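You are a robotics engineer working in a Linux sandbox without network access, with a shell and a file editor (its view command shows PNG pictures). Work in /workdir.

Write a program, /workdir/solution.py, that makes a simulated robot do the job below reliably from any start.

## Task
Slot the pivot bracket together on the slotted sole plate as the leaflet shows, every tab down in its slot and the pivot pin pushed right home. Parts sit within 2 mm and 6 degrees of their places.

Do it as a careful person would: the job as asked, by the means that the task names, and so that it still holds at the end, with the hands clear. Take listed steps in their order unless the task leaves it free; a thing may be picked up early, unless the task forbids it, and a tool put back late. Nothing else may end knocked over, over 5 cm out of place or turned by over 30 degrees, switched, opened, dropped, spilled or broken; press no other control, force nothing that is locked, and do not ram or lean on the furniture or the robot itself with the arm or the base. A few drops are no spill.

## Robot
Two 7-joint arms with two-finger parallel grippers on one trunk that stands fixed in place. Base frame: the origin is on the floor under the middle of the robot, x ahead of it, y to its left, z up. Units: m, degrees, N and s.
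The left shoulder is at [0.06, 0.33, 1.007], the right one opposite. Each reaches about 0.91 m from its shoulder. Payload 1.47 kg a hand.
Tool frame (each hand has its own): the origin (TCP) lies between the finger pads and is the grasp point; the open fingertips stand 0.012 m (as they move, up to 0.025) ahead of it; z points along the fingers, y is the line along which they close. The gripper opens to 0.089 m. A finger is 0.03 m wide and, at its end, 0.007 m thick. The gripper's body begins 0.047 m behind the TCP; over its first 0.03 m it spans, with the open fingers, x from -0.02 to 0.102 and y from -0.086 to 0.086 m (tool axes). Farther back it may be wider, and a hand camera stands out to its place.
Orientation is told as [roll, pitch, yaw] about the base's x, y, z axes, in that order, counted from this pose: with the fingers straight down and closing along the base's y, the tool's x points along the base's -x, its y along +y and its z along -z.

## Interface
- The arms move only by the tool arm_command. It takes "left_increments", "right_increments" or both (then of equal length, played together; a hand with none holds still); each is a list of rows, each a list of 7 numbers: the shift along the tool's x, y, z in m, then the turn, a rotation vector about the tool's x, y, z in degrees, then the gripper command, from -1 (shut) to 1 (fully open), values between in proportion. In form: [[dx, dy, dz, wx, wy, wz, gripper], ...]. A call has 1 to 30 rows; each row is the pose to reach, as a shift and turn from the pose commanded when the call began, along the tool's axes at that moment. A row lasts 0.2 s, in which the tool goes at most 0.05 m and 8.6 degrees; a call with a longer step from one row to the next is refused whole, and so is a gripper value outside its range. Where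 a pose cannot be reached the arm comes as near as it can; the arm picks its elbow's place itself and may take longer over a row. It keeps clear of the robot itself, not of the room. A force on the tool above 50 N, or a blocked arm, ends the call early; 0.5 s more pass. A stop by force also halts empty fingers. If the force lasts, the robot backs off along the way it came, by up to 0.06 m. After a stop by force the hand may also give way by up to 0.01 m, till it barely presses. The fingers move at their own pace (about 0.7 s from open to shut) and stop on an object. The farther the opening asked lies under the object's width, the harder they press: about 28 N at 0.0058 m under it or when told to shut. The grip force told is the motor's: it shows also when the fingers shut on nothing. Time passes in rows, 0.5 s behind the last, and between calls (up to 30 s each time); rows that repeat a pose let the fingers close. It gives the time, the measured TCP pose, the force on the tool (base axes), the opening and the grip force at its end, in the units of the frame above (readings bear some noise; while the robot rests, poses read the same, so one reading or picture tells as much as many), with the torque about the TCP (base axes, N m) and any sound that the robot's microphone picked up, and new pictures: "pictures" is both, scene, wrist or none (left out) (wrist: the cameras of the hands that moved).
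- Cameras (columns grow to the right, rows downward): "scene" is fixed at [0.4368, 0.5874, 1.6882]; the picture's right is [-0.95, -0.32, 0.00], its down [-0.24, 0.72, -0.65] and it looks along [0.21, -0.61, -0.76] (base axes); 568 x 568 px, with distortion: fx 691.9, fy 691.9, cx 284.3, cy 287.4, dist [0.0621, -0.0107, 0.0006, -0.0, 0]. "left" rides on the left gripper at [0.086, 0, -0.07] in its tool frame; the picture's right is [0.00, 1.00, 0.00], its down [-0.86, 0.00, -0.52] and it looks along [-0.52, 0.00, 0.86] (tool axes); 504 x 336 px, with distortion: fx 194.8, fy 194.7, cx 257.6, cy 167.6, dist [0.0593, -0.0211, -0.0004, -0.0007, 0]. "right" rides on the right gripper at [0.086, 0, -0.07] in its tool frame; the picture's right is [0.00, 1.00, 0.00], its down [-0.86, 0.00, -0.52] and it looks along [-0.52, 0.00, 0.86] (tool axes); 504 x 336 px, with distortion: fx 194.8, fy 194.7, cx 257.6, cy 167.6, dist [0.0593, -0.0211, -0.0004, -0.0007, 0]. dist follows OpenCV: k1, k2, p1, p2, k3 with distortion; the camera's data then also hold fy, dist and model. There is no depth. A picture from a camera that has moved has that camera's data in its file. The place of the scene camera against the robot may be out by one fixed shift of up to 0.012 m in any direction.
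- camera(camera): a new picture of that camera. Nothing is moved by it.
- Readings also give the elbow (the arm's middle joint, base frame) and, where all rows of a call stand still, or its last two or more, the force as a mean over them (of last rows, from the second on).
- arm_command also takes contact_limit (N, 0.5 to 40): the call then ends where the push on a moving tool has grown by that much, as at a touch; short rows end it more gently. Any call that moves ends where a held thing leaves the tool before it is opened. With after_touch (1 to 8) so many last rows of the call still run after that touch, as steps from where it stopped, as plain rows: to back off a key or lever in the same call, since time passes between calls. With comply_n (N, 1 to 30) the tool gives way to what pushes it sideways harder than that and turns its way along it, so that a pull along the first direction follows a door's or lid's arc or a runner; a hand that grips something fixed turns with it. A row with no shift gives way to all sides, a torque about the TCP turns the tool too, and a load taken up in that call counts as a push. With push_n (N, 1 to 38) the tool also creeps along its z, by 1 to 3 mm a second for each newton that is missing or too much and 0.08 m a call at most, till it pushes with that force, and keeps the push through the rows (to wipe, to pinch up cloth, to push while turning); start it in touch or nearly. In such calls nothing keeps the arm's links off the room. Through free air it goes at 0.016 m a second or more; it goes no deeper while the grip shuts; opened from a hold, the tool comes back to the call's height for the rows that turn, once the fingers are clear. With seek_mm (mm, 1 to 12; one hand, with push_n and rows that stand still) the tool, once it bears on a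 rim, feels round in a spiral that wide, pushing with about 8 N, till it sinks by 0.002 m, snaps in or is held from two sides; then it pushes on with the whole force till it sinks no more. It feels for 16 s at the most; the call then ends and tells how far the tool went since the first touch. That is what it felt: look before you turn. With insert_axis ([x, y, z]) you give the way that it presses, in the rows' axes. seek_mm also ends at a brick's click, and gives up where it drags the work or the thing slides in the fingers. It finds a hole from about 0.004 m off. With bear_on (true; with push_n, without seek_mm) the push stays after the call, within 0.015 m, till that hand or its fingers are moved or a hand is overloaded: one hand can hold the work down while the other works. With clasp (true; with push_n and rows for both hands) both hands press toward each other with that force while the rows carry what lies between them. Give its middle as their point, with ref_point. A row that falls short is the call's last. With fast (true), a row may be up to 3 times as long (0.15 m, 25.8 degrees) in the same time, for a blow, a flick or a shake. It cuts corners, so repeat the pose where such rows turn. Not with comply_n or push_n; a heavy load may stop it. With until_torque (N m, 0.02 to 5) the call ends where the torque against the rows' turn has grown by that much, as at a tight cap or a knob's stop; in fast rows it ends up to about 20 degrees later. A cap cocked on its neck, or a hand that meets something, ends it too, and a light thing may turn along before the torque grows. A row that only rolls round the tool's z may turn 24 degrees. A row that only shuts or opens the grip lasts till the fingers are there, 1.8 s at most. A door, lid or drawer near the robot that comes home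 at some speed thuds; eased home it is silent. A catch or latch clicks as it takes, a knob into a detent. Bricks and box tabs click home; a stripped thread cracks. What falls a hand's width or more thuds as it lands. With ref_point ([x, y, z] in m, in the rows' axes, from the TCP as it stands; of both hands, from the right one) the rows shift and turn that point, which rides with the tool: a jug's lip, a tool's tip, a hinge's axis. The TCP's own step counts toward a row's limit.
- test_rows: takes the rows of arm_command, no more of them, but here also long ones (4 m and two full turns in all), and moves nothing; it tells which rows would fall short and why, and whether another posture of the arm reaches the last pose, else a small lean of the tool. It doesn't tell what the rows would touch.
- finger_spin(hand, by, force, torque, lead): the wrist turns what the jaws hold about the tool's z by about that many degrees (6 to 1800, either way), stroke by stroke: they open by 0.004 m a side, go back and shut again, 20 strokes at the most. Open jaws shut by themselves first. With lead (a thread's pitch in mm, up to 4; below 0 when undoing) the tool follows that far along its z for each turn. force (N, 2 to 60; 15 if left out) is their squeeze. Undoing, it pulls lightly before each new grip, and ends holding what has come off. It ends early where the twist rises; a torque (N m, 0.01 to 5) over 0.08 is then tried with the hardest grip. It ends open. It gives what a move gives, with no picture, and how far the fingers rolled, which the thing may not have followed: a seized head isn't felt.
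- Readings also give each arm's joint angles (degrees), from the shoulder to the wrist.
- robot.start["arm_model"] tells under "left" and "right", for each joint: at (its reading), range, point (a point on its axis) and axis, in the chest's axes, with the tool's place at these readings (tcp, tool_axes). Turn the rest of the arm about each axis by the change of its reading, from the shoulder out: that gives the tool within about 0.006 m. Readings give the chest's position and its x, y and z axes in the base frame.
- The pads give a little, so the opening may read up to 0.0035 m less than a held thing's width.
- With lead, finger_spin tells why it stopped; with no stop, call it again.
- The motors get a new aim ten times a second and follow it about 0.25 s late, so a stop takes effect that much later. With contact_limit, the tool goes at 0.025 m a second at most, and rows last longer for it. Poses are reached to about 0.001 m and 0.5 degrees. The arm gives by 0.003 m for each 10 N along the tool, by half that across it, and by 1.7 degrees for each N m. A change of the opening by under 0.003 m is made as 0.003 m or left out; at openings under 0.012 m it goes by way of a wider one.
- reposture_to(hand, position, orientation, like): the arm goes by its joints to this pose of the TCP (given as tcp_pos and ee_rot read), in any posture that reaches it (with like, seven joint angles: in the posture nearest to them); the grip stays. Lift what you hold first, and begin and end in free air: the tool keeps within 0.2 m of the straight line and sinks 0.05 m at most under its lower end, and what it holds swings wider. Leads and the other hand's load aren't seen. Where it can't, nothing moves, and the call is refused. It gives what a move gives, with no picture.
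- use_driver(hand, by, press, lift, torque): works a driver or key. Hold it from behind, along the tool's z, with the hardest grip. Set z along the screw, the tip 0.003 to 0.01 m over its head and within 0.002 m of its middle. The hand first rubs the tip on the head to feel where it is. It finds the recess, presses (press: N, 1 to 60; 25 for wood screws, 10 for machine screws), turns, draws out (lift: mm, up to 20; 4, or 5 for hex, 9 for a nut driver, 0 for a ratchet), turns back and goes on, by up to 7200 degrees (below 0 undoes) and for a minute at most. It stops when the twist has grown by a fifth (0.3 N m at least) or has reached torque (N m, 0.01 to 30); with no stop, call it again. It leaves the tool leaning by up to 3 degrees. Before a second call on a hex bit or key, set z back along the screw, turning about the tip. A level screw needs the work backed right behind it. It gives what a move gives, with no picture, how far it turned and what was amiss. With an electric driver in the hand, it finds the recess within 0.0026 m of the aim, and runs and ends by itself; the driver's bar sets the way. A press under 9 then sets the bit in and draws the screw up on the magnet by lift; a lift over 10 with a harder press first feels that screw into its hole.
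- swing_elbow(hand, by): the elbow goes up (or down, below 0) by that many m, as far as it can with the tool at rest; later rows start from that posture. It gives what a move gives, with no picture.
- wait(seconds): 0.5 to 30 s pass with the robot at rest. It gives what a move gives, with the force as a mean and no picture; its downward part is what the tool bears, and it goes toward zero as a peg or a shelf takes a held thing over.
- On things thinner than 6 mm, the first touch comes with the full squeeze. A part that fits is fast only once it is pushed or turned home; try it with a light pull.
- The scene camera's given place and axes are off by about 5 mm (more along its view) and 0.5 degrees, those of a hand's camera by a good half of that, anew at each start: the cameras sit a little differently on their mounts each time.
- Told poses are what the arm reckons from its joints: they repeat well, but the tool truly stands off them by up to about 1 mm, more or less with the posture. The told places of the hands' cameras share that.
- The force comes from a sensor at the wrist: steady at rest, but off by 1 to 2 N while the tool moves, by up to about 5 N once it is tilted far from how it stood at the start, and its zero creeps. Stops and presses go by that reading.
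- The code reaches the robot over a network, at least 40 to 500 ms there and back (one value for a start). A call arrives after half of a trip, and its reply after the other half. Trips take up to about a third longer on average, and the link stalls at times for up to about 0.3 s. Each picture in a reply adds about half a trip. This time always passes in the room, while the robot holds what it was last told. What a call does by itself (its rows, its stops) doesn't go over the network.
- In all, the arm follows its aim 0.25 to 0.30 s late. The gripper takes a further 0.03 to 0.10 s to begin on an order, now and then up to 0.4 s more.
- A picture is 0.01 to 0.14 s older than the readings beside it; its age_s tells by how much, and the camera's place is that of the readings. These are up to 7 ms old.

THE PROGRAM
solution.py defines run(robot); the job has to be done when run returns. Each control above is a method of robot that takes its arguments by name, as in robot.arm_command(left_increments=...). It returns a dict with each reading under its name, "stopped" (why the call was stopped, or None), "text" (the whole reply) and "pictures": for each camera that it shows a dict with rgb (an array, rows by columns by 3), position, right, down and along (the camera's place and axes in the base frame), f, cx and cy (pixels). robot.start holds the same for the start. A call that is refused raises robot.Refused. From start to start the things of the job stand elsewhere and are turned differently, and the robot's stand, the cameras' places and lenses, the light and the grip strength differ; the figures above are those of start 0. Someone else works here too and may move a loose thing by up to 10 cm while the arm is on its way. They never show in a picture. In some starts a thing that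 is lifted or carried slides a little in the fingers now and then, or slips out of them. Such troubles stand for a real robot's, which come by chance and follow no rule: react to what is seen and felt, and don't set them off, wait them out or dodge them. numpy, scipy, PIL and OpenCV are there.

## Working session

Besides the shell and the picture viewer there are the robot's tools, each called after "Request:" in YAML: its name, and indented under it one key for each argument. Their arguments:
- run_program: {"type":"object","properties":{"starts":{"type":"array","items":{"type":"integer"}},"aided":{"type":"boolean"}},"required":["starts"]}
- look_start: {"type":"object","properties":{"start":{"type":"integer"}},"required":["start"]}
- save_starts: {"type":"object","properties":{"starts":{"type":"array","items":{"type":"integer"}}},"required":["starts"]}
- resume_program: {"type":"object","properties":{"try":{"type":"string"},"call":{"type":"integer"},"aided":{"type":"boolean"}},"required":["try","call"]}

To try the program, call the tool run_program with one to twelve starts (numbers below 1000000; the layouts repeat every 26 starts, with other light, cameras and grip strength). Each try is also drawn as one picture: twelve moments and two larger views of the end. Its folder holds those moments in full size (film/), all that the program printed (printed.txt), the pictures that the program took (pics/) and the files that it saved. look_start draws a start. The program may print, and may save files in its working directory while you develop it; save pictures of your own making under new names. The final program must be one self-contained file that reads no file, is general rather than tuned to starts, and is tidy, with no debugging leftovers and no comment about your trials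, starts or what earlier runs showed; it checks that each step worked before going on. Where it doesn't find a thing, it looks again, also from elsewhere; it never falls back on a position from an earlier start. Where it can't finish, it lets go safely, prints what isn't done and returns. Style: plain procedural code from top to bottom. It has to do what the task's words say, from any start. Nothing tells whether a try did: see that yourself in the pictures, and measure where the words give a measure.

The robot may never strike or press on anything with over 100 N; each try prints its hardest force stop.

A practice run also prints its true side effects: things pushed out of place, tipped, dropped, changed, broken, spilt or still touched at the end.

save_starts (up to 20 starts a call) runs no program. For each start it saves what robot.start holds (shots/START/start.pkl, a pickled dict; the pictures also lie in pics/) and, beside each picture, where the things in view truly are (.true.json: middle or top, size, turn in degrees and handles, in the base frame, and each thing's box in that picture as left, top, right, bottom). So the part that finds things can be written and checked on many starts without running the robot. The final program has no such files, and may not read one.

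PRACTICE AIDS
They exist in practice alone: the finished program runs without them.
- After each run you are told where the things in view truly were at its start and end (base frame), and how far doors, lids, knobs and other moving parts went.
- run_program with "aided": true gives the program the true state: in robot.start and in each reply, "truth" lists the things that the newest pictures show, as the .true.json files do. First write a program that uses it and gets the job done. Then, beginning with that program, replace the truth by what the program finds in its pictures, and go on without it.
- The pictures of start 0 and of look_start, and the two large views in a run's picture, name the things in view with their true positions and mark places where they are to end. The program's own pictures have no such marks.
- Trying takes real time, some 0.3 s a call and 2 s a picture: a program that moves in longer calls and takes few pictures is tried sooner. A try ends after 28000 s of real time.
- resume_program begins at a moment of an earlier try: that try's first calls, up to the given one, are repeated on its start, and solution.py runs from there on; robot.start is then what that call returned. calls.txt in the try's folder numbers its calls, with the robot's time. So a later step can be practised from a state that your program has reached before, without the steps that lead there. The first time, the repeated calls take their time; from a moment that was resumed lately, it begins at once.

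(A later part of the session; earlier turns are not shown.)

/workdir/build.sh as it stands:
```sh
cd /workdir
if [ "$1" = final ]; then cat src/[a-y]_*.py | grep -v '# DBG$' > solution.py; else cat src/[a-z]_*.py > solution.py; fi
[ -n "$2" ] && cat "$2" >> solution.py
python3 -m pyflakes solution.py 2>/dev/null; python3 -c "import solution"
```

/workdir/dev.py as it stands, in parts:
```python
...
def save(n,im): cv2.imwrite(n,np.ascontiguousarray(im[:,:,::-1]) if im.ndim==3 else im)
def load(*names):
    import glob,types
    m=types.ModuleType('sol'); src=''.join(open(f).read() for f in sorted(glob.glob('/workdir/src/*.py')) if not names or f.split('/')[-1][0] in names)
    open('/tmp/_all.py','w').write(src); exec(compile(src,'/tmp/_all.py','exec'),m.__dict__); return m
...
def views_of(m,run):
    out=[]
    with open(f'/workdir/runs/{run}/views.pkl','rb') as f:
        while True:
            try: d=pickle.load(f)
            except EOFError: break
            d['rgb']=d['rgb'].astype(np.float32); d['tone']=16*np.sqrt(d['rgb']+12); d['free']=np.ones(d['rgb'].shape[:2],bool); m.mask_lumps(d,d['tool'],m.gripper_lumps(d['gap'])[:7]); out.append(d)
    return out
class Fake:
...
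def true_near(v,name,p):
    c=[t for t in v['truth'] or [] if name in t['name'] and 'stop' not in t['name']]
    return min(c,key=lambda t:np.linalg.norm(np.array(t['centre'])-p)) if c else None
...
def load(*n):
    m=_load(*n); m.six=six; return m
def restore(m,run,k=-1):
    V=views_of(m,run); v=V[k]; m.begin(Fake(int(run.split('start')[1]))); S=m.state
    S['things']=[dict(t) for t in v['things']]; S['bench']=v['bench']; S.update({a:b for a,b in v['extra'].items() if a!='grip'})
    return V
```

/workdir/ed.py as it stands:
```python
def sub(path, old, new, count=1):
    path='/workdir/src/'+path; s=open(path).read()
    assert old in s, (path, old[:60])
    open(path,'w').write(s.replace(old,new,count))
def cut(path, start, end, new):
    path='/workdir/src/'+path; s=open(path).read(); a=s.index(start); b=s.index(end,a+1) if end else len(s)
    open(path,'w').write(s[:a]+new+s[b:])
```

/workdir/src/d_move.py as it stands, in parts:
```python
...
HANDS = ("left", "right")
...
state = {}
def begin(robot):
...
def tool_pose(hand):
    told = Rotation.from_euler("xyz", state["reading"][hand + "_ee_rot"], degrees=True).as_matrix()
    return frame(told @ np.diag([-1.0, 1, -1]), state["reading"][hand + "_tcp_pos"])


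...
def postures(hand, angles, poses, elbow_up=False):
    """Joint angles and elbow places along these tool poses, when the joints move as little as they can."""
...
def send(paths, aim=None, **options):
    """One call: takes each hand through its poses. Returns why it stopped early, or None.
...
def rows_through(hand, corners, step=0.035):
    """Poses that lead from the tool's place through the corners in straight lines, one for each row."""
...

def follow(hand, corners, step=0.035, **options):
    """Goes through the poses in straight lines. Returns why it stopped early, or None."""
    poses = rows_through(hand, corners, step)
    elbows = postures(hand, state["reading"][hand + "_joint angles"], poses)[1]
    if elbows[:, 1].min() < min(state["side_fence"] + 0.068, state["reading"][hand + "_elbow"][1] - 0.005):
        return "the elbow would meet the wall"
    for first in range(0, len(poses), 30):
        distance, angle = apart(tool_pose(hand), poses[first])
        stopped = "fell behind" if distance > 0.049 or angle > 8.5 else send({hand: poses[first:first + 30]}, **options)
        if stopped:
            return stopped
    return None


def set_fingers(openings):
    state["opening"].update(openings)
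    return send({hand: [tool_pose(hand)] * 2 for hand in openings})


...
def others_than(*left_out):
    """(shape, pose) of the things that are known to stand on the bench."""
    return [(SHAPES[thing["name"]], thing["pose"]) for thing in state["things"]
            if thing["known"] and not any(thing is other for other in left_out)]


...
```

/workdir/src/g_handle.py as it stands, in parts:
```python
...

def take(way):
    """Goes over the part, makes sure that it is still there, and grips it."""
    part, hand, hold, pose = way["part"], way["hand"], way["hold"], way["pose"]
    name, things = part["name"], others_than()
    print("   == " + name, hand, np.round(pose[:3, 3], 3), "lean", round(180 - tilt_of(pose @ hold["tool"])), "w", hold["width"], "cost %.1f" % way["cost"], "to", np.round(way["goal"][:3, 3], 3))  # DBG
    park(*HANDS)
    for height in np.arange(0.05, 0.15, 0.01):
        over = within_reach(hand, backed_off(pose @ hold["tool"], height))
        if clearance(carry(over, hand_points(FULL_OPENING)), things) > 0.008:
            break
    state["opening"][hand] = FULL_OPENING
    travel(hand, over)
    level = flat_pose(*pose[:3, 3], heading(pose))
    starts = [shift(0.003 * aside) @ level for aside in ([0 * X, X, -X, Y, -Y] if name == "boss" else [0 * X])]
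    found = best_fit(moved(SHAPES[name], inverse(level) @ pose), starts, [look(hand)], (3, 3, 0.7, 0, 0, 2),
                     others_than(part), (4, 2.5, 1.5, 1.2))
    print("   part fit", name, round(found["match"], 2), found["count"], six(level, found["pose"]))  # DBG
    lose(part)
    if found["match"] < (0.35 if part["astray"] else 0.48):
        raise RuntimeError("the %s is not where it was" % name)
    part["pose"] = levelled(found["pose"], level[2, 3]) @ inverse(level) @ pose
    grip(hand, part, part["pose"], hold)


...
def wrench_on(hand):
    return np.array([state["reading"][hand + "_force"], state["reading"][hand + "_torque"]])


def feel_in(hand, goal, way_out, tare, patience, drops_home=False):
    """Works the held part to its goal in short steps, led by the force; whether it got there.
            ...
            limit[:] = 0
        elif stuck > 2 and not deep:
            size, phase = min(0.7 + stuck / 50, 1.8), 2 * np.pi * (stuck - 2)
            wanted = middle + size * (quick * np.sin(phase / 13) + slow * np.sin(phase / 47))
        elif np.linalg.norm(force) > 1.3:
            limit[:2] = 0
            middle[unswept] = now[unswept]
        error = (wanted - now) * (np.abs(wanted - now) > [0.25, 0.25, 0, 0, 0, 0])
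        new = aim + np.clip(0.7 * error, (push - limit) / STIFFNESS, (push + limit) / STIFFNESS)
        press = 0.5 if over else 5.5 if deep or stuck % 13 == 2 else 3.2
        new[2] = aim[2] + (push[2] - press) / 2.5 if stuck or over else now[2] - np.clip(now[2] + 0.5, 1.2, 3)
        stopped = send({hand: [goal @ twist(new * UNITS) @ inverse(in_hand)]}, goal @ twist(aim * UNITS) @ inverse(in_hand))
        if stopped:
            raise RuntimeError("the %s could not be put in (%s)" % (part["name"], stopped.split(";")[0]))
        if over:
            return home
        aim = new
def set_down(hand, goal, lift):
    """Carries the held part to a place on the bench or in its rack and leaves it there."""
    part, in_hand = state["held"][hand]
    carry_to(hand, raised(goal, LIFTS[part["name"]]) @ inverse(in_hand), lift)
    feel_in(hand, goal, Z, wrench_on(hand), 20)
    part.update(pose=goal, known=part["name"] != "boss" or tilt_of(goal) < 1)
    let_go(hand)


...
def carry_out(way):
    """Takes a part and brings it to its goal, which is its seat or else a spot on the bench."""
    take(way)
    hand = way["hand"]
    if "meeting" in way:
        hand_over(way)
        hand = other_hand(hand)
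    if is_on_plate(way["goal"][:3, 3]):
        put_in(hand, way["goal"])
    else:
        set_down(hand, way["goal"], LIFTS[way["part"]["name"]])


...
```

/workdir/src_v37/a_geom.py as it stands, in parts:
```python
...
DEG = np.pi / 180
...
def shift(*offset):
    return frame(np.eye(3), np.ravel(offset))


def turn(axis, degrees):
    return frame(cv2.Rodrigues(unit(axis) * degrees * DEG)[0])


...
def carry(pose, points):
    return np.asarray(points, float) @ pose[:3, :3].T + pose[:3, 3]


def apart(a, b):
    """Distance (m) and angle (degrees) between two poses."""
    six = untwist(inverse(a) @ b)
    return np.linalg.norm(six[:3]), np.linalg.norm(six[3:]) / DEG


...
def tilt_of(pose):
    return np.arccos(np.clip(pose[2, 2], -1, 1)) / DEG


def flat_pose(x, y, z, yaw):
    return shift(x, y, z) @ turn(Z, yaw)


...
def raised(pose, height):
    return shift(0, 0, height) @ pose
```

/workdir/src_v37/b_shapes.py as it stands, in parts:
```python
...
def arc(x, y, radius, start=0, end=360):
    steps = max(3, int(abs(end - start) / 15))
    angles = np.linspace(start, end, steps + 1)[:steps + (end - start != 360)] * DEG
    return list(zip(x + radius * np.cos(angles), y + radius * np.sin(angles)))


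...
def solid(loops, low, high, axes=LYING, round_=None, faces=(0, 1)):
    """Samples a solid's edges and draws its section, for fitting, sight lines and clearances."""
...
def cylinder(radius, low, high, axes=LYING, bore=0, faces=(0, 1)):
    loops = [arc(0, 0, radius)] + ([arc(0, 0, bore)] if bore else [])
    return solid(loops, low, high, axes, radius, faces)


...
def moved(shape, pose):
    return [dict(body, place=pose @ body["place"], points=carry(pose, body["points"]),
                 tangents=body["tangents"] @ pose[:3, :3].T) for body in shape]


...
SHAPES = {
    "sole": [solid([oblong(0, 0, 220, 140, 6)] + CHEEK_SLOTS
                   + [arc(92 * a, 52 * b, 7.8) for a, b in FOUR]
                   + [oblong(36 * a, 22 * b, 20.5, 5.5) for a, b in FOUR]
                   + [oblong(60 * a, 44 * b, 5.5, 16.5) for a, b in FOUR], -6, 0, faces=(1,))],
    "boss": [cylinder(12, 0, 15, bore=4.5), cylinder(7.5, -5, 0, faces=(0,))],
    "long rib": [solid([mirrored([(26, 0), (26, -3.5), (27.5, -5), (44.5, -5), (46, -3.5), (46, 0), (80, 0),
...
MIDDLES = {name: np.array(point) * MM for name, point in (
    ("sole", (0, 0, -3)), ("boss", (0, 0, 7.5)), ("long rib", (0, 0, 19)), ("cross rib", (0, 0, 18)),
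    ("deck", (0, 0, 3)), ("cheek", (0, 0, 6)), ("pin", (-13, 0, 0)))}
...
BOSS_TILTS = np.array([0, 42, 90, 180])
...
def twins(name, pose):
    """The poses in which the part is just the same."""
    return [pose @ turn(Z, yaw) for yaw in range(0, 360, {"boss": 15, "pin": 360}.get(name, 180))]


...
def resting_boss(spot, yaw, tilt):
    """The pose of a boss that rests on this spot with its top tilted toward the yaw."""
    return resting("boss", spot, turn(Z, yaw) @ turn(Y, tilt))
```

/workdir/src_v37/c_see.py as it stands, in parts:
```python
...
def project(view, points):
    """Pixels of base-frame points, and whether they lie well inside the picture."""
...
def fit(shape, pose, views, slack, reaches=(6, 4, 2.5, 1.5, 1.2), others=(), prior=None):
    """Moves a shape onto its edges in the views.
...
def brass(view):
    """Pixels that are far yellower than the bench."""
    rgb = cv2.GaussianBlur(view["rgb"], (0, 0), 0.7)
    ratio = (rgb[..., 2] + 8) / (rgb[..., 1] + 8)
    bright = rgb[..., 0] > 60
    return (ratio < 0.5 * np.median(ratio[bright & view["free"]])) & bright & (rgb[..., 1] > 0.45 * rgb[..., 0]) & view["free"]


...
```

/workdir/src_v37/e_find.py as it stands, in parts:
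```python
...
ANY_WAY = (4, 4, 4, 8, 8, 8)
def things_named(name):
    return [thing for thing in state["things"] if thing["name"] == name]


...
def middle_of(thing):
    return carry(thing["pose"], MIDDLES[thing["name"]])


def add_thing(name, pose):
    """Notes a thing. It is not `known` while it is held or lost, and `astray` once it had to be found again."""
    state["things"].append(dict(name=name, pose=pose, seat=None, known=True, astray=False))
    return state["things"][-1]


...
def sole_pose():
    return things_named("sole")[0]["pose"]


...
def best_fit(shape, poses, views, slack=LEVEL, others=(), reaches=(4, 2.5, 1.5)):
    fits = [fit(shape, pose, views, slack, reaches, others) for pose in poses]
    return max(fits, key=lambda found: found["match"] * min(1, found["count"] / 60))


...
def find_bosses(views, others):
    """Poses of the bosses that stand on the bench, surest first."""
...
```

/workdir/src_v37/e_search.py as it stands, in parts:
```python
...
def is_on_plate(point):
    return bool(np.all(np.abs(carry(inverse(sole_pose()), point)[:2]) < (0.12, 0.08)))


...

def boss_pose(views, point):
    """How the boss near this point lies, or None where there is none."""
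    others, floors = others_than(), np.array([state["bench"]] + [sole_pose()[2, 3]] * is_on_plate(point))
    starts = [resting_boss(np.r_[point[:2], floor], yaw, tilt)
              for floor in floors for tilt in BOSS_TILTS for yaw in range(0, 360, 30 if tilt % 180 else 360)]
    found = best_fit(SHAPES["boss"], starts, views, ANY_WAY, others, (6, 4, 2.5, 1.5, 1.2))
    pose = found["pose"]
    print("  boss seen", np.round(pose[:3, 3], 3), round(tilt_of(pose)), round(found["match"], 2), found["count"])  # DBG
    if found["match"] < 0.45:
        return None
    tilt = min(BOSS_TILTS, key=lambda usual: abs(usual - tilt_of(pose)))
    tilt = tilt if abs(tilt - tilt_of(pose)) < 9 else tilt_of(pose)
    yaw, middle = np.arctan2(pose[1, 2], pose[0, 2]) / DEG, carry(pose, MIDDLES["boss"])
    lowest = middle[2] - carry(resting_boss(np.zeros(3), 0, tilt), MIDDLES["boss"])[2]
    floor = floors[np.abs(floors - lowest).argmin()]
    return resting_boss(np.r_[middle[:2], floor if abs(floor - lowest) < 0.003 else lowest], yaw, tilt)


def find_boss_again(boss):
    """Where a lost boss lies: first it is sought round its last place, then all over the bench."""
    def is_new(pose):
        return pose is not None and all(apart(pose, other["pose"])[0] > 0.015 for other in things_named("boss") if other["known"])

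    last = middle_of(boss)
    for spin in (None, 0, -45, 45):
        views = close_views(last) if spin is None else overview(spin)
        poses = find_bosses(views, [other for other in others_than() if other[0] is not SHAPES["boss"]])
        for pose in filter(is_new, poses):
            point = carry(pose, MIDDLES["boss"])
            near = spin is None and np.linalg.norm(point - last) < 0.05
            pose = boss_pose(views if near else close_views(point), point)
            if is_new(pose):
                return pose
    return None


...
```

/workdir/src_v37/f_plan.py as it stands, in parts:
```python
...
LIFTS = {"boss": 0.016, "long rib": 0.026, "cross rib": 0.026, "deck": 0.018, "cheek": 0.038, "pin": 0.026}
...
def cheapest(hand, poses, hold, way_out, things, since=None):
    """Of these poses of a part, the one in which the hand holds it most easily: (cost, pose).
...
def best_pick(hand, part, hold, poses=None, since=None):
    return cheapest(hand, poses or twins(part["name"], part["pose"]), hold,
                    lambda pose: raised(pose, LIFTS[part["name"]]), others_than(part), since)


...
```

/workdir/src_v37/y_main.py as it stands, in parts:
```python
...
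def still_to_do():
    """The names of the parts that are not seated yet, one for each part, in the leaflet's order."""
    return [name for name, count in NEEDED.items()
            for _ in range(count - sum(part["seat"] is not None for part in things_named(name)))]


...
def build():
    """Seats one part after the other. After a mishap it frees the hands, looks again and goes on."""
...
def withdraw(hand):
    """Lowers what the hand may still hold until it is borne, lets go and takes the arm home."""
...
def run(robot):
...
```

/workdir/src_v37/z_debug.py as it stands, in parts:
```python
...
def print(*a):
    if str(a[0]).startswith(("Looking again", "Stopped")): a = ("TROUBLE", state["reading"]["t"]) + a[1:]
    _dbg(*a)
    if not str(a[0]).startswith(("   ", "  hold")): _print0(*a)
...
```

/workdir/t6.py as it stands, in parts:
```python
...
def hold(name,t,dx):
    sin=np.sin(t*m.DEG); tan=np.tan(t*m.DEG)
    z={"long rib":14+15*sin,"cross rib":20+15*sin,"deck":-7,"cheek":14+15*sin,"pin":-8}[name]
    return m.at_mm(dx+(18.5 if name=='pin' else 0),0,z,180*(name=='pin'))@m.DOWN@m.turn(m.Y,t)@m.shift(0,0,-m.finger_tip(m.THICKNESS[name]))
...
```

```bash
cd /workdir; cat > q.py <<'E'
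from dev import *
m=load(*'abcdefghy')
import re
L=open('runs/037_start122/log.txt').read().split('\n')
V=views_of(m,'037_start122')
ims=[]
for ln in (350,383,400,418,450,489):
    ks=[int(x.split('#')[1].split()[0]) for x in L[:ln] if 'look #' in x][-6:]
    p=np.array([float(x) for x in re.findall(r'-?\d+\.\d*',L[ln-1])[:3]])
    t=true_near(V[ks[-1]],'boss',p)
    print(ln,ks,L[ln-1],t and (t['centre'],t.get('tilt'),t.get('size')))
    row=[]
    for k in ks:
        u=m.project(V[k],np.array(t['centre']))[0].round().astype(int)
        im=np.pad(V[k]['rgb'].astype(np.uint8),((40,40),(40,40),(0,0)))
        row.append(cv2.resize(im[u[1]+15:u[1]+65,u[0]+15:u[0]+65],(150,150),interpolation=cv2.INTER_CUBIC))
    ims.append(np.hstack(row))
save('v/a.png',np.vstack(ims))
E
python3 q.py
```

```text
350 [69, 70, 71, 72, 73, 74]   boss seen [0.642 0.04  0.762] 173 0.7 360 ([0.642, 0.04, 0.756], 180, [0.024, 0.024, 0.02])
383 [81, 82, 83, 84, 85, 86]   boss seen [ 0.652 -0.109  0.762] 177 0.67 465 ([0.652, -0.11, 0.756], 180, [0.024, 0.024, 0.02])
400 [87, 88, 89, 90, 91, 92]   boss seen [ 0.652 -0.11   0.76 ] 179 0.74 196 ([0.652, -0.11, 0.756], 180, [0.024, 0.024, 0.02])
418 [93, 94, 95, 96, 97, 98]   boss seen [0.641 0.041 0.747] 5 0.73 189 ([0.642, 0.04, 0.756], 180, [0.024, 0.024, 0.02])
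450 [105, 106, 107, 108, 109, 110]   boss seen [ 0.652 -0.109  0.747] 1 0.72 259 ([0.652, -0.11, 0.756], 180, [0.024, 0.024, 0.02])
489 [112, 113, 114, 115, 116, 117]   boss seen [ 0.556 -0.158  0.754] 173 0.47 466 ([0.558, -0.154, 0.752], 90, [0.024, 0.024, 0.02])
```

View /workdir/v/a.png

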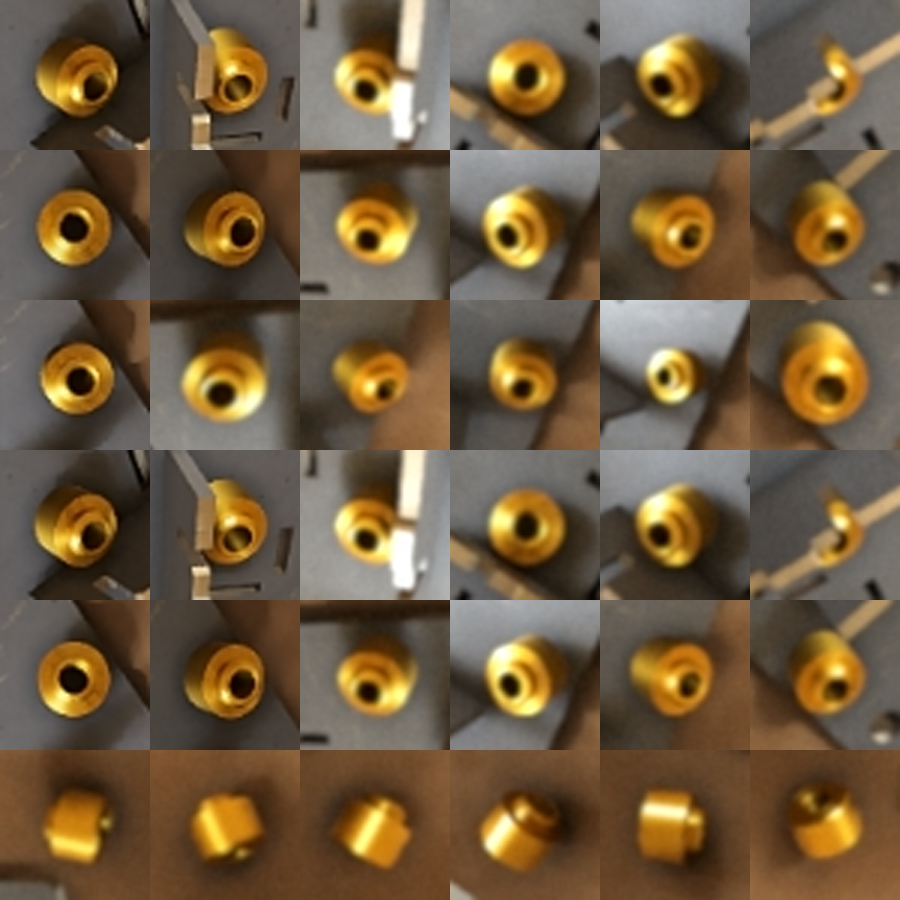

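```bash
cd /workdir; cat > t13.py <<'E'
"""boss_pose on all logged sightings"""
from dev import *
import re,glob,sys,io,contextlib
from multiprocessing import Pool
def one(f):
    m=load(*'abcdefghy'); run=f[5:-8]; L=open(f).read().split('\n'); out=[]
    lns=[i for i,l in enumerate(L) if 'boss seen' in l]
    if not lns: return out
    try: V=views_of(m,run)
    except Exception: return out
    for ln in lns[:8]:
        ks=[int(x.split('#')[1].split()[0]) for x in L[:ln] if 'look #' in x][-6:]
        v=V[ks[-1]]
        if 'extra' not in v or not v['truth']: continue
        p=np.array([float(x) for x in re.findall(r'-?\d+\.\d*',L[ln])[:3]])
        t=true_near(v,'boss',p)
        if not t or np.linalg.norm(p-t['centre'])>0.025: continue
        m.begin(Fake(int(run.split('start')[1]))); S=m.state; S['things']=[dict(x) for x in v['things']]; S['bench']=v['bench']; S.update({a:b for a,b in v['extra'].items() if a!='grip'})
        for b in m.things_named('boss'):
            if np.linalg.norm(m.middle_of(b)-t['centre'])<0.02: b['known']=False
        views=[V[k] for k in ks]
        poses=m.find_bosses(views,[o for o in m.others_than() if o[0] is not m.SHAPES['boss']])
        pts=[m.carry(q,m.MIDDLES['boss']) for q in poses]; pts=[q for q in pts if np.linalg.norm(q-t['centre'])<0.02]
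        if not pts: out.append((run,ln,'not found',t.get('tilt'))); continue
        b=io.StringIO()
        with contextlib.redirect_stdout(b): pose=m.boss_pose(views,pts[0])
        s=b.getvalue().split()[-3:]
        if pose is None: out.append((run,ln,'None',t.get('tilt'),s)); continue
        e=(m.carry(pose,np.array([0,0,.005]))-t['centre'])*1e3
        out.append((run,ln,'ok' if abs(m.tilt_of(pose)-(t.get('tilt') or 0))<12 and np.linalg.norm(e)<2.5 else 'BAD',t.get('tilt'),s,np.round(e,1)))
    return out
if __name__=='__main__':
    R=sum(Pool(4).map(one,sorted(glob.glob('runs/0[23]*/log.txt')),1),[])
    import collections
    print(collections.Counter((r[2],r[3] or 0) for r in R)); print('ok matches',np.percentile([float(r[4][1]) for r in R if r[2]=='ok'],[0,10,50]))
    for r in R:
        if r[2]!='ok': print(*r)
E
nproc; time python3 t13.py
```

```text
2
Counter({('ok', 90): 17, ('ok', 0): 13, ('ok', 180): 8, ('BAD', 90): 5, ('ok', 40): 1, ('not found', 90): 1, ('BAD', 180): 1})
ok matches [0.52 0.65 0.73]
036_start109 1087 not found 90
037_start122 417 BAD 180 ['3', '0.66', '345'] [-0.2 -0.  -5.6]
037_start122 488 BAD 90 ['173', '0.47', '466'] [-1.1 -4.7 -1.6]
037_start130 390 BAD 90 ['89', '0.51', '450'] [ 2.9 -1.7  0. ]
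037_start130 422 BAD 90 ['94', '0.6', '286'] [-1.2 -3.8  0. ]
037_start130 508 BAD 90 ['91', '0.55', '508'] [-1.6 -3.5  0. ]
037_start130 545 BAD 90 ['93', '0.56', '510'] [-1.4 -4.3  0. ]
real	1m48.673s
user	3m29.794s
sys	0m3.213s
```

```bash
cd /workdir; cat > q.py <<'E'
from dev import *
m=load(*'abcdefghy')
import re
ims=[]
for run,ln in (('036_start109',1088),('037_start130',391),('037_start130',423),('037_start130',509),('037_start122',489)):
    L=open('runs/%s/log.txt'%run).read().split('\n'); V=views_of(m,run)
    ks=[int(x.split('#')[1].split()[0]) for x in L[:ln] if 'look #' in x][-6:]
    p=np.array([float(x) for x in re.findall(r'-?\d+\.\d*',L[ln-1])[:3]])
    t=true_near(V[ks[-1]],'boss',p); print(t['centre'],t.get('yaw'),t.get('tilt'))
    row=[]
    for k in ks:
        u=m.project(V[k],np.array(t['centre']))[0].round().astype(int)
        im=np.pad(V[k]['rgb'].astype(np.uint8),((40,40),(40,40),(0,0))); b=np.pad(m.brass(V[k]).astype(np.uint8),40)
        c=cv2.resize(im[u[1]+15:u[1]+65,u[0]+15:u[0]+65],(150,150),interpolation=cv2.INTER_CUBIC); b=cv2.resize(b[u[1]+15:u[1]+65,u[0]+15:u[0]+65],(150,150),interpolation=0)
        cv2.drawContours(c,cv2.findContours(b,cv2.RETR_LIST,cv2.CHAIN_APPROX_NONE)[0],-1,(0,255,255),1); row.append(c)
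    ims.append(np.hstack(row))
save('v/a.png',np.vstack(ims))
E
python3 q.py
```

```text
[0.928, 0.275, 0.752] -126.0 90
[0.548, -0.09, 0.752] -48.0 90
[0.676, -0.206, 0.752] -102.0 90
[0.628, -0.166, 0.752] -120.0 90
[0.558, -0.154, 0.752] -106.0 90
```

View /workdir/v/a.png

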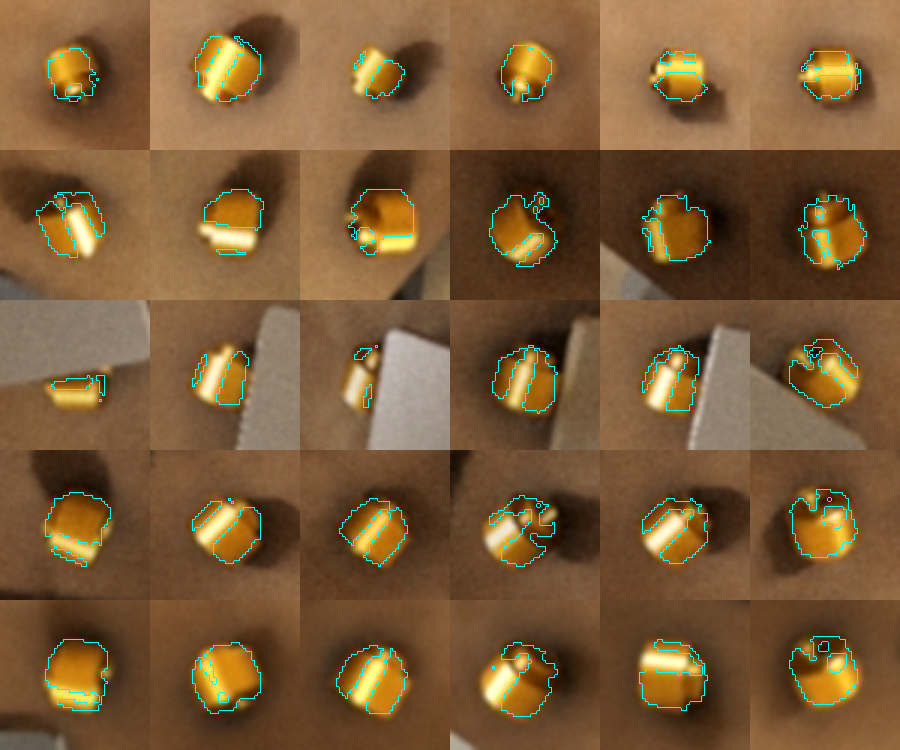

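```bash
cd /workdir; cat > q.py <<'E'
from ed import *
sub('b_shapes.py','cylinder(7.5, -5, 0, faces=(0,))],','cylinder(7.5, -5, 0, bore=4.5, faces=(0,))],')
cut('e_search.py','def boss_pose(','def find_boss_again','''def boss_pose(views, point):
    """How the boss near this point lies, or None where there is none."""
    others, floors = others_than(), np.array([state["bench"]] + [sole_pose()[2, 3]] * is_on_plate(point))
    fits = []
    for floor, tilt in itertools.product(floors, BOSS_TILTS):
        attitude, slack = resting_boss(np.zeros(3), 0, tilt), (5, 5, 0.7, 0, 0, 20 * bool(tilt % 180))
        shape = moved(SHAPES["boss"], attitude)
        starts = [flat_pose(*point[:2], floor, yaw) for yaw in range(0, 360, 30 if tilt % 180 else 360)]
        found = best_fit(shape, starts, views, slack, others, (6, 4, 2.5, 1.5))
        starts = [found["pose"] @ turn(Z, yaw) @ shift(0.003 * way) for yaw in (0, 180) for way in (0 * X, X, -X, Y, -Y)]
        found = best_fit(shape, starts, views, slack, others, (3, 2, 1.5, 1.2))
        fits.append(dict(found, pose=found["pose"] @ attitude))
    pose = max(fits, key=lambda found: found["match"])["pose"]
    found = fit(SHAPES["boss"], pose, views, ANY_WAY, (3, 2, 1.5, 1.2), others)
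    pose = found["pose"]
    print("  boss seen", [round(float(f["match"]), 2) for f in fits], np.round(pose[:3, 3], 3), round(tilt_of(pose)), round(found["match"], 2), found["count"])  # DBG
    if found["match"] < 0.45:
        return None
    tilt = min(BOSS_TILTS, key=lambda usual: abs(usual - tilt_of(pose)))
    tilt = tilt if abs(tilt - tilt_of(pose)) < 9 else tilt_of(pose)
    yaw, middle = np.arctan2(pose[1, 2], pose[0, 2]) / DEG, carry(pose, MIDDLES["boss"])
    lowest = middle[2] - carry(resting_boss(np.zeros(3), 0, tilt), MIDDLES["boss"])[2]
    floor = floors[np.abs(floors - lowest).argmin()]
    return resting_boss(np.r_[middle[:2], floor if abs(floor - lowest) < 0.003 else lowest], yaw, tilt)


''')
sub('e_search.py','''        return pose is not None and all(apart(pose, other["pose"])[0] > 0.015 for other in things_named("boss") if other["known"])
''','''        return pose is not None and all(np.linalg.norm((carry(pose, MIDDLES["boss"]) - middle_of(other))[:2]) > 0.014
                                        for other in things_named("boss") if other["known"])
''')
E
python3 q.py; sed -i "s/s=b.getvalue().split()\[-3:\]/s=b.getvalue().split()[-3:]+[b.getvalue().split(']')[0][12:]]/" t13.py; sed -i "s/        if r\[2\]!='ok': print(\*r)/        if r[2]!='ok' or r[3]==180: print(*r)/" t13.py; time python3 t13.py
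```

```text
Counter({('ok', 90): 22, ('ok', 0): 13, ('ok', 180): 7, ('BAD', 180): 2, ('ok', 40): 1, ('not found', 90): 1})
ok matches [0.49 0.63 0.72]
036_start109 1020 ok 180 ['178', '0.72', '709', '[0.66, 0.5, 0.55, 0.74'] [0.6 0.5 0. ]
036_start109 1087 not found 90
037_start119 388 ok 180 ['179', '0.73', '569', '[0.71, 0.61, 0.64, 0.73'] [ 0.5 -0.5  0.3]
037_start119 452 ok 180 ['178', '0.77', '702', '[0.72, 0.6, 0.65, 0.77'] [ 0.4 -0.4  0.3]
037_start119 530 ok 180 ['177', '0.81', '351', '[0.73, 0.64, 0.61, 0.8'] [ 0.8 -0.4  0.3]
037_start122 349 BAD 180 ['2', '0.67', '347', '[0.66, 0.52, 0.55, 0.59, 0.61, 0.55, 0.56, 0.65'] [-0.3 -0.3 -5.6]
037_start122 382 ok 180 ['179', '0.64', '693', '[0.64, 0.53, 0.52, 0.58, 0.57, 0.49, 0.51, 0.64'] [-0.6  0.8  0.4]
037_start122 399 ok 180 ['178', '0.62', '612', '[0.62, 0.5, 0.55, 0.56, 0.57, 0.53, 0.54, 0.62'] [-0.7  0.6  0.4]
037_start122 417 BAD 180 ['1', '0.63', '356', '[0.64, 0.51, 0.53, 0.57, 0.58, 0.55, 0.54, 0.64'] [-0.1 -0.3 -5.6]
037_start122 449 ok 180 ['179', '0.64', '696', '[0.64, 0.51, 0.55, 0.57, 0.57, 0.48, 0.56, 0.64'] [-0.4  1.   0.4]
real	3m9.229s
user	6m12.848s
sys	0m2.317s
```

```bash
cd /workdir; cat > q.py <<'E'
from dev import *
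m=load(*'abcdefghy')
import re
C=[]
for run,ln in (('037_start122',350),('037_start122',383),('037_start119',453),('036_start109',1021)):
    L=open('runs/%s/log.txt'%run).read().split('\n'); V=views_of(m,run)
    ks=[int(x.split('#')[1].split()[0]) for x in L[:ln] if 'look #' in x][-6:]
    p=np.array([float(x) for x in re.findall(r'-?\d+\.\d*',L[ln-1])[:3]])
    t=true_near(V[ks[-1]],'boss',p); views=[V[k] for k in ks]
    pose=m.shift(np.array(t['centre'])+[0,0,.005])@m.turn(m.X,180)
    pose=m.fit([m.cylinder(12,0,15,bore=4.5),m.cylinder(7.5,-5,0,faces=(0,))],pose,views,(2,2,1,0,0,0),(2,1.5,1.2))['pose']
    C.append((views,pose))
for z in (-5,0):
  for r in np.arange(3.5,13,0.5):
    s=[m.solid([m.arc(0,0,r)],z,z+0.5,faces=(0,))]
    print(z,r,[round(float(m.fit(s,pose,views,(0,0,0,0,0,0),(1.2,),[(m.SHAPES['boss'],pose)] if z==0 else ())['match']),2) for views,pose in C]) if (z==0)==(r>=9) or 7<=r<=8 else 0
E
python3 q.py
```

```text
-5 3.5 [0.72, 0.58, 0.52, 0.64]
-5 4.0 [0.72, 0.69, 0.75, 0.82]
-5 4.5 [0.61, 0.69, 0.92, 0.82]
-5 5.0 [0.44, 0.57, 0.86, 0.64]
-5 5.5 [0.33, 0.42, 0.68, 0.43]
-5 6.0 [0.3, 0.42, 0.58, 0.34]
-5 6.5 [0.39, 0.46, 0.61, 0.42]
-5 7.0 [0.54, 0.47, 0.66, 0.56]
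-5 7.5 [0.64, 0.54, 0.69, 0.66]
-5 8.0 [0.63, 0.62, 0.73, 0.67]
-5 8.5 [0.58, 0.61, 0.72, 0.62]
0 7.0 [0.32, 0.91, 0.0, 0.41]
0 7.5 [0.61, 0.64, 0.65, 0.59]
0 8.0 [0.55, 0.6, 0.68, 0.63]
0 9.0 [0.39, 0.44, 0.61, 0.43]
0 9.5 [0.34, 0.4, 0.6, 0.34]
0 10.0 [0.31, 0.4, 0.58, 0.33]
0 10.5 [0.36, 0.38, 0.59, 0.35]
0 11.0 [0.45, 0.41, 0.57, 0.46]
0 11.5 [0.54, 0.57, 0.73, 0.68]
0 12.0 [0.59, 0.74, 0.88, 0.89]
0 12.5 [0.65, 0.77, 0.84, 0.86]
```

```bash
cd /workdir; python3 - <<'E'
from ed import *
sub('e_search.py','[round(float(f["match"]), 2) for f in fits], np.round(pose','[(round(float(f["match"]), 2), f["count"]) for f in fits], np.round(pose')
E
cat >> t13.py <<'E'
    pickle.dump(R,open('/tmp/t13.pkl','wb'))
E
sed -i "s/        if r\[2\]!='ok' or r\[3\]==180: print(\*r)/        if r[2]!='ok': print(*r[:4])/" t13.py; python3 t13.py; cat > q.py <<'E'
import pickle,numpy as np
R=[r for r in pickle.load(open('/tmp/t13.pkl','rb')) if len(r)>5]
T=np.array([0,42,90,180]*2)
for base in (0,.3,.4,.45,.5,.55,None):
    out=[]
    for r in R:
        F=np.array(eval(r[4][3]+']')); s=F[:,0] if base is None else (F[:,0]-base)*F[:,1]**(1 if base else 0.1)
        good=abs(T[:len(F)]-(r[3] or 0))<12
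        out.append((s[good].max()-s[~good].max())/abs(s[good].max()))
    out=np.array(out); tl=np.array([r[3] or 0 for r in R])
    print(base,{t:np.round(np.sort(out[tl==t])[:3],2).tolist() for t in (0,40,90,180)})
E
python3 q.py
```

```text
Counter({('ok', 90): 22, ('ok', 0): 13, ('ok', 180): 7, ('BAD', 180): 2, ('ok', 40): 1, ('not found', 90): 1})
ok matches [0.49 0.63 0.72]
036_start109 1087 not found 90
037_start122 349 BAD 180
037_start122 417 BAD 180
0 {0: [0.11, 0.12, 0.13], 40: [0.22], 90: [0.07, 0.14, 0.15], 180: [0.04, 0.05, 0.05]}
0.3 {0: [-0.13, -0.09, -0.08], 40: [0.33], 90: [0.04, 0.31, 0.32], 180: [0.29, 0.29, 0.37]}
0.4 {0: [-0.04, 0.0, 0.0], 40: [0.46], 90: [0.31, 0.39, 0.58], 180: [0.3, 0.38, 0.38]}
0.45 {0: [0.03, 0.06, 0.07], 40: [0.55], 90: [0.46, 0.56, 0.68], 180: [0.31, 0.37, 0.39]}
0.5 {0: [0.12, 0.14, 0.17], 40: [0.68], 90: [0.57, 0.82, 0.9], 180: [0.32, 0.36, 0.39]}
0.55 {0: [0.25, 0.25, 0.32], 40: [0.89], 90: [0.46, 0.53, 0.77], 180: [0.34, 0.34, 0.39]}
None {0: [0.15, 0.16, 0.16], 40: [0.23], 90: [0.06, 0.13, 0.17], 180: [-0.02, 0.0, 0.0]}
```

```bash
cd /workdir; python3 - <<'E'
from ed import *
sub('e_search.py','''    pose = max(fits, key=lambda found: found["match"])["pose"]
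''','''    pose = max(fits, key=lambda found: found["match"] * found["count"] ** 0.15)["pose"]
''')
E
grep -n "0.15)" src/e_search.py; python3 t13.py; grep -n "def crossing" src/d_move.py
```

```text
70:    pose = max(fits, key=lambda found: found["match"] * found["count"] ** 0.15)["pose"]
Counter({('ok', 90): 22, ('ok', 0): 13, ('ok', 180): 9, ('ok', 40): 1, ('not found', 90): 1})
ok matches [0.49 0.63 0.7 ]
036_start109 1087 not found 90
279:def crossing(hand, goal):
```

```bash
cd /workdir; cat cont.py | head -40; cat mkres.py
```

```text
def run2():
    try:
        for hand,(part,in_hand) in list(state["held"].items()):
            now=tool_pose(hand)@in_hand; name=part["name"]
            goal=min((t for s in free_seats(name) for t in twins(name,sole_pose()@s)),key=lambda g:apart(before_seat(name,g,STANDOFFS[name]),now)[0]+apart(g,now)[1]/100)
            place(hand,goal)
        build()
    except RuntimeError as e:
        print("END", e)
    for hand in HANDS:
        if hand not in state["held"]:
            park(hand)
"""usage: mkres.py RUN LOOK snippet.py  -> solution.py that restores the state of that look and runs snippet's run2()"""
import sys,pickle,base64,os,numpy as np
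run,k=sys.argv[1],int(sys.argv[2])
V=[]
with open(f'/workdir/runs/{run}/views.pkl','rb') as f:
    while True:
        try: V.append(pickle.load(f))
        except EOFError: break
v=V[k]; mount={}
for w in V[:k+1]: mount[w['hand']]=np.linalg.inv(w['tool'])@w['pose']
for w in V[16:]: mount[w['hand']]=np.linalg.inv(w['tool'])@w['pose']
n=int(run.split('start')[1])
st=pickle.load(open(f'/workdir/shots/{n%26}/start.pkl','rb'))
S=dict(things=v['things'],bench=v['bench'],mount=mount,held=v['held'],arm_model=st['arm_model'],opening=v.get('opening'),extra=v.get('extra',{}))
os.system('sh /workdir/build.sh')
open('/workdir/solution.py','a').write('''
import base64
_S=_pk.loads(base64.b64decode(%r))
def run(robot):
    robot.start.setdefault("arm_model", _S["arm_model"]); robot.start.setdefault("chest position", [0,0,1.007])
    for h in HANDS:
        if h+"_tcp_pos" not in robot.start: robot.start.update(robot.wait(seconds=0.5))
    begin(robot)
    state.update(things=_S["things"], bench=_S["bench"], mount=_S["mount"], **_S["extra"])
    state["side_fence"] = min(thing["pose"][1, 3] - (0.19 if thing["name"] == "deck" else 0.07) for thing in state["things"])
    for h in HANDS: state["opening"][h] = _S["opening"][h] if _S["opening"] else finger_gap(h)
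    for h,(n,q) in _S["held"].items():
        c=[t for t in things_named(n) if t["seat"] is None]
        state["held"][h]=(next((t for t in c if t.get("in hand")), c[0]),q); state["opening"][h]=0
    run2()
'''%base64.b64encode(pickle.dumps(S))+open(sys.argv[3]).read())
t=v['t']; best=None
for line in open(f'/workdir/runs/{run}/calls.txt'):
    p=line.split()
    if 'camera' in line and p and p[0].rstrip(':.').isdigit():
        print(line.strip()[:90]) if any(abs(float(x)-t)<2.5 for x in __import__('re').findall(r'\d+\.\d+',line)[:1]) else None
```

```bash
cd /workdir; cat > q.py <<'E'
from ed import *
cut('d_move.py','def follow(','def set_fingers','''def rows_off_wall(hand, poses, limit):
    """How many of these poses the arm passes before its elbow comes nearer to the wall than the limit."""
    near = postures(hand, state["reading"][hand + "_joint angles"], poses)[1][:, 1] < limit
    return near.argmax() if near.any() else len(poses)


def follow(hand, corners, step=0.035, **options):
    """Goes through the poses in straight lines. Returns why it stopped early, or None."""
    poses = rows_through(hand, corners, step)
    limit = min(state["side_fence"] + 0.068, state["reading"][hand + "_elbow"][1] - 0.005)
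    while poses:
        count = rows_off_wall(hand, poses[:30], limit)
        if not count:
            state["reading"] = state["robot"].swing_elbow(hand=hand, by=0.12)
            print("   elbow swung", state["reading"]["t"], state["reading"][hand + "_elbow"], state["reading"]["stopped"])  # DBG
            count = rows_off_wall(hand, poses[:30], limit)
        if not count:
            return "the elbow would meet the wall"
        distance, angle = apart(tool_pose(hand), poses[0])
        stopped = "fell behind" if distance > 0.049 or angle > 8.5 else send({hand: poses[:count]}, **options)
        if stopped:
            return stopped
        poses = poses[count:]
    return None


''')
sub('g_handle.py','''    feel_in(hand, goal, Z, wrench_on(hand), 20)
''','''    feel_in(hand, goal, Z, wrench_on(hand), 20, part["name"] != "boss")
''')
sub('g_handle.py','''        new = aim + np.clip(0.7 * error, (push''','''        gain = 0.7 if stuck or np.linalg.norm(force) > 1.3 else 0.45
        new = aim + np.clip(gain * error, (push''')
E
python3 q.py; cat > cont.py <<'E'
def run2():
    try:
        build()
    except (RuntimeError, state["robot"].Refused) as e:
        print("Stopped", e)
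    for hand in HANDS:
        withdraw(hand)
    print("Not seated: ", still_to_do())
E
sed -n '211,232p' runs/037_start125/log.txt | grep -n "look\|still" | cut -c1-100
```

```text
1:      look #40 right
6:      look #41 left
8:      look #42 left
10:      look #43 left
13:      look #44 right
15:      look #45 right
17:      look #46 right
18:   still boss 0.88 374 [-0.49  0.57 -0.16 -0.27  0.27 -0.  ]
19:   still boss 0.76 290 [-0.24  0.77 -0.58  0.13 -0.06  0.  ]
20:   still boss 0.76 338 [ 0.01  0.21 -0.75 -0.5  -0.6   0.  ]
21:   still boss 0.78 440 [ 0.25  0.27 -0.24  0.09  0.06 -0.  ]
```

```bash
cd /workdir; cat > q.py <<'E'
from ed import *
sub('e_find.py','''known=True, astray=False))''','''known=True, astray=False, tries=[]))''')
sub('f_plan.py','''    return cheapest(hand, poses or twins(part["name"], part["pose"]), hold,
                    lambda pose: raised(pose, LIFTS[part["name"]]), others_than(part), since)
''','''    """(cost, pose of the part) for taking it with this hold; a hold that has failed more than once costs more."""
    cost, pose = cheapest(hand, poses or twins(part["name"], part["pose"]), hold,
                          lambda pose: raised(pose, LIFTS[part["name"]]), others_than(part), since)
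    failures = sum(tried == hand and np.less(apart(tool, hold["tool"]), (0.01, 12)).all() for tried, tool in part["tries"])
    return cost + 2 * max(0, failures - 1), pose
''')
sub('g_handle.py','''    take(way)
    hand = way["hand"]
    if "meeting" in way:''','''    part, hand = way["part"], way["hand"]
    part["tries"].append((hand, way["hold"]["tool"]))
    take(way)
    if "meeting" in way:''')
sub('g_handle.py','''        set_down(hand, way["goal"], LIFTS[way["part"]["name"]])
''','''        set_down(hand, way["goal"], LIFTS[part["name"]])
    part["tries"].clear()
''')
E
python3 q.py; sed -i "s/S\['things'\]=\[dict(t) for t in v\['things'\]\]/S['things']=[dict(t,tries=[]) for t in v['things']]/" dev.py; sed -i 's/^    state.update(things=_S\["things"\]/    state.update(things=[dict(t, tries=[]) for t in _S["things"]]/' mkres.py; head -30 t11.py; cat t10.py; python3 mkres.py 037_start125 46 cont.py
```

```text
from dev import *
import sys
m=load(*"abcdefghy"); F=Fake(10); m.begin(F)
def moves(run):
    out=[]
    with open(f'runs/{run}/moves.pkl','rb') as f:
        while True:
            try: out.append(pickle.load(f))
            except EOFError: return out
def chain(hand,q):
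    M=F.start['arm_model'][hand]; P=m.shift(F.start['chest position']); pts=[];axs=[]
    for a,at,p,ax in zip(q,M['at'],M['point'],M['axis']):
        pts.append(m.carry(P,p)); axs.append(P[:3,:3]@m.unit(ax))
        P=P@m.shift(p)@m.turn(ax,a-at)@m.shift(-np.array(p))
    T=np.array(M['tool_axes'],float).T; u,_,vt=np.linalg.svd(T)
    return P@m.frame(u@vt,M['tcp']),np.array(pts),np.array(axs)
def sim(hand,q,poses,W=np.ones(7),damp=1e-3,sub=2,rw=1,null=None):
    q=np.array(q,float); off=None
    last=chain(hand,q)[0]
    for goal in poses:
        for k in range(sub):
            tgt=m.between(last,goal,(k+1)/sub)
            for _ in range(3):
                T,p,a=chain(hand,q)
                J=np.vstack([np.cross(a,T[:3,3]-p).T,rw*a.T])
                e=np.r_[tgt[:3,3]-T[:3,3],rw*cv2.Rodrigues(tgt[:3,:3]@T[:3,:3].T)[0].ravel()]
                q+=(W*(J.T@np.linalg.solve((J*W)@J.T+damp**2*np.eye(6),e)))/m.DEG
        last=goal
    return q
if __name__=='__main__':
"""offline: play the whole plan on true layouts"""
from dev import *
import time,sys
m=load(*"abcdefghy")
m.print=lambda *a:None
for n in map(int,sys.argv[1:]):
    fake_world(m,n); S=m.state; out=[]
    def carry_out(w):
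        p=w['part']; p['pose']=w['goal']
        on=m.is_on_plate(w['goal'][:3,3])
        if on: p['seat']=m.inverse(m.sole_pose())@w['goal']
        out.append('%s%s%s:%.1f'%(p['name'][:2] ,'' if on else '>','R' if 'meeting' in w else '',w['cost']))
    def slide(route,paths):
        out.append('slide(%.2f %.2f %d)'%(*route[-1][:2,3],m.heading(route[-1]))); m.put_sole(route[-1])
    m.carry_out=carry_out; m.slide_plate=slide; t=time.time()
    while m.still_to_do() and m.next_step(): pass
    print(n,' '.join(out),'LEFT '+str(m.still_to_do()) if m.still_to_do() else '','%ds'%(time.time()-t),flush=True)
202 364.1 s camera
```

Request:
resume_program:
  try: "037_start125"
  call: 202
  aided: true

```text
start 125: the program ran to its end; ended at 1102 s after 506 calls; force stops 0; side effects: none; picture: runs/038_start125/film.png
truly, at the start (base frame, m): slotted sole plate middle [0.654, -0.064, 0.743], turned 10.0 degrees; long rib middle [0.71, 0.195, 0.771], turned -90.0 degrees; sloped cross rib middle [0.61, 0.195, 0.769], turned -90.0 degrees; round-topped cheek plate middle [0.765, -0.247, 0.799], turned -90.0 degrees; long rib middle [0.76, 0.195, 0.771], turned -90.0 degrees; sloped cross rib middle [0.66, 0.195, 0.769], turned -90.0 degrees; round-topped cheek plate middle [0.765, -0.333, 0.799], turned -90.0 degrees; narrow deck plate middle [0.67, -0.29, 0.765], turned -90.0 degrees; threaded weld boss middle [0.839, -0.216, 0.75], turned 10.0 degrees; threaded weld boss middle [0.697, 0.083, 0.75], turned -176.0 degrees; threaded weld boss middle [0.832, -0.074, 0.75], turned 35.0 degrees; threaded weld boss middle [0.604, 0.077, 0.75], turned -3.0 degrees; pivot pin middle [0.584, -0.29, 0.764], turned 0.0 degrees
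truly, at the end (base frame, m): slotted sole plate middle [0.637, -0.036, 0.743], turned 10.0 degrees; long rib middle [0.633, -0.013, 0.766], turned -170.0 degrees; sloped cross rib middle [0.578, -0.046, 0.763], turned -80.0 degrees; round-topped cheek plate middle [0.658, -0.032, 0.795], turned -80.0 degrees; long rib middle [0.641, -0.058, 0.766], turned 10.0 degrees; sloped cross rib middle [0.696, -0.025, 0.763], turned -80.0 degrees; round-topped cheek plate middle [0.618, -0.039, 0.795], turned 100.0 degrees; narrow deck plate middle [0.638, -0.035, 0.789], turned -170.0 degrees; threaded weld boss middle [0.737, -0.071, 0.751], turned 34.0 degrees; threaded weld boss middle [0.537, 0.0, 0.751], turned 119.0 degrees; threaded weld boss middle [0.719, 0.032, 0.751], turned 10.0 degrees; threaded weld boss middle [0.555, -0.103, 0.751], turned 21.0 degrees; pivot pin middle [0.638, -0.036, 0.821], turned -80.0 degrees; blue stop pin middle [0.587, 0.404, 0.768], turned -90.0 degrees; blue stop pin middle [0.587, 0.46, 0.768], turned -90.0 degrees; blue stop pin middle [0.643, 0.404, 0.768], turned -90.0 degrees
TROUBLE 401.1 the fingers missed the long rib
TROUBLE 428.2 a part slipped out of the fingers
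  part seen long rib [0.68 0.02] 6 5076 [0.81, 0.81, 0.81, 0.81, 0.81, 0.81, 0.81, 0.81] (1721, array([0.683, 0.018, 0.749]), 90)
TROUBLE 521.1 a part slipped out of the fingers
  part seen long rib [0.68 0.02] 6 5209 [0.81, 0.81, 0.81, 0.81, 0.81, 0.81, 0.81, 0.81] (1715, array([0.683, 0.018, 0.749]), 90)
Not seated:  []
```

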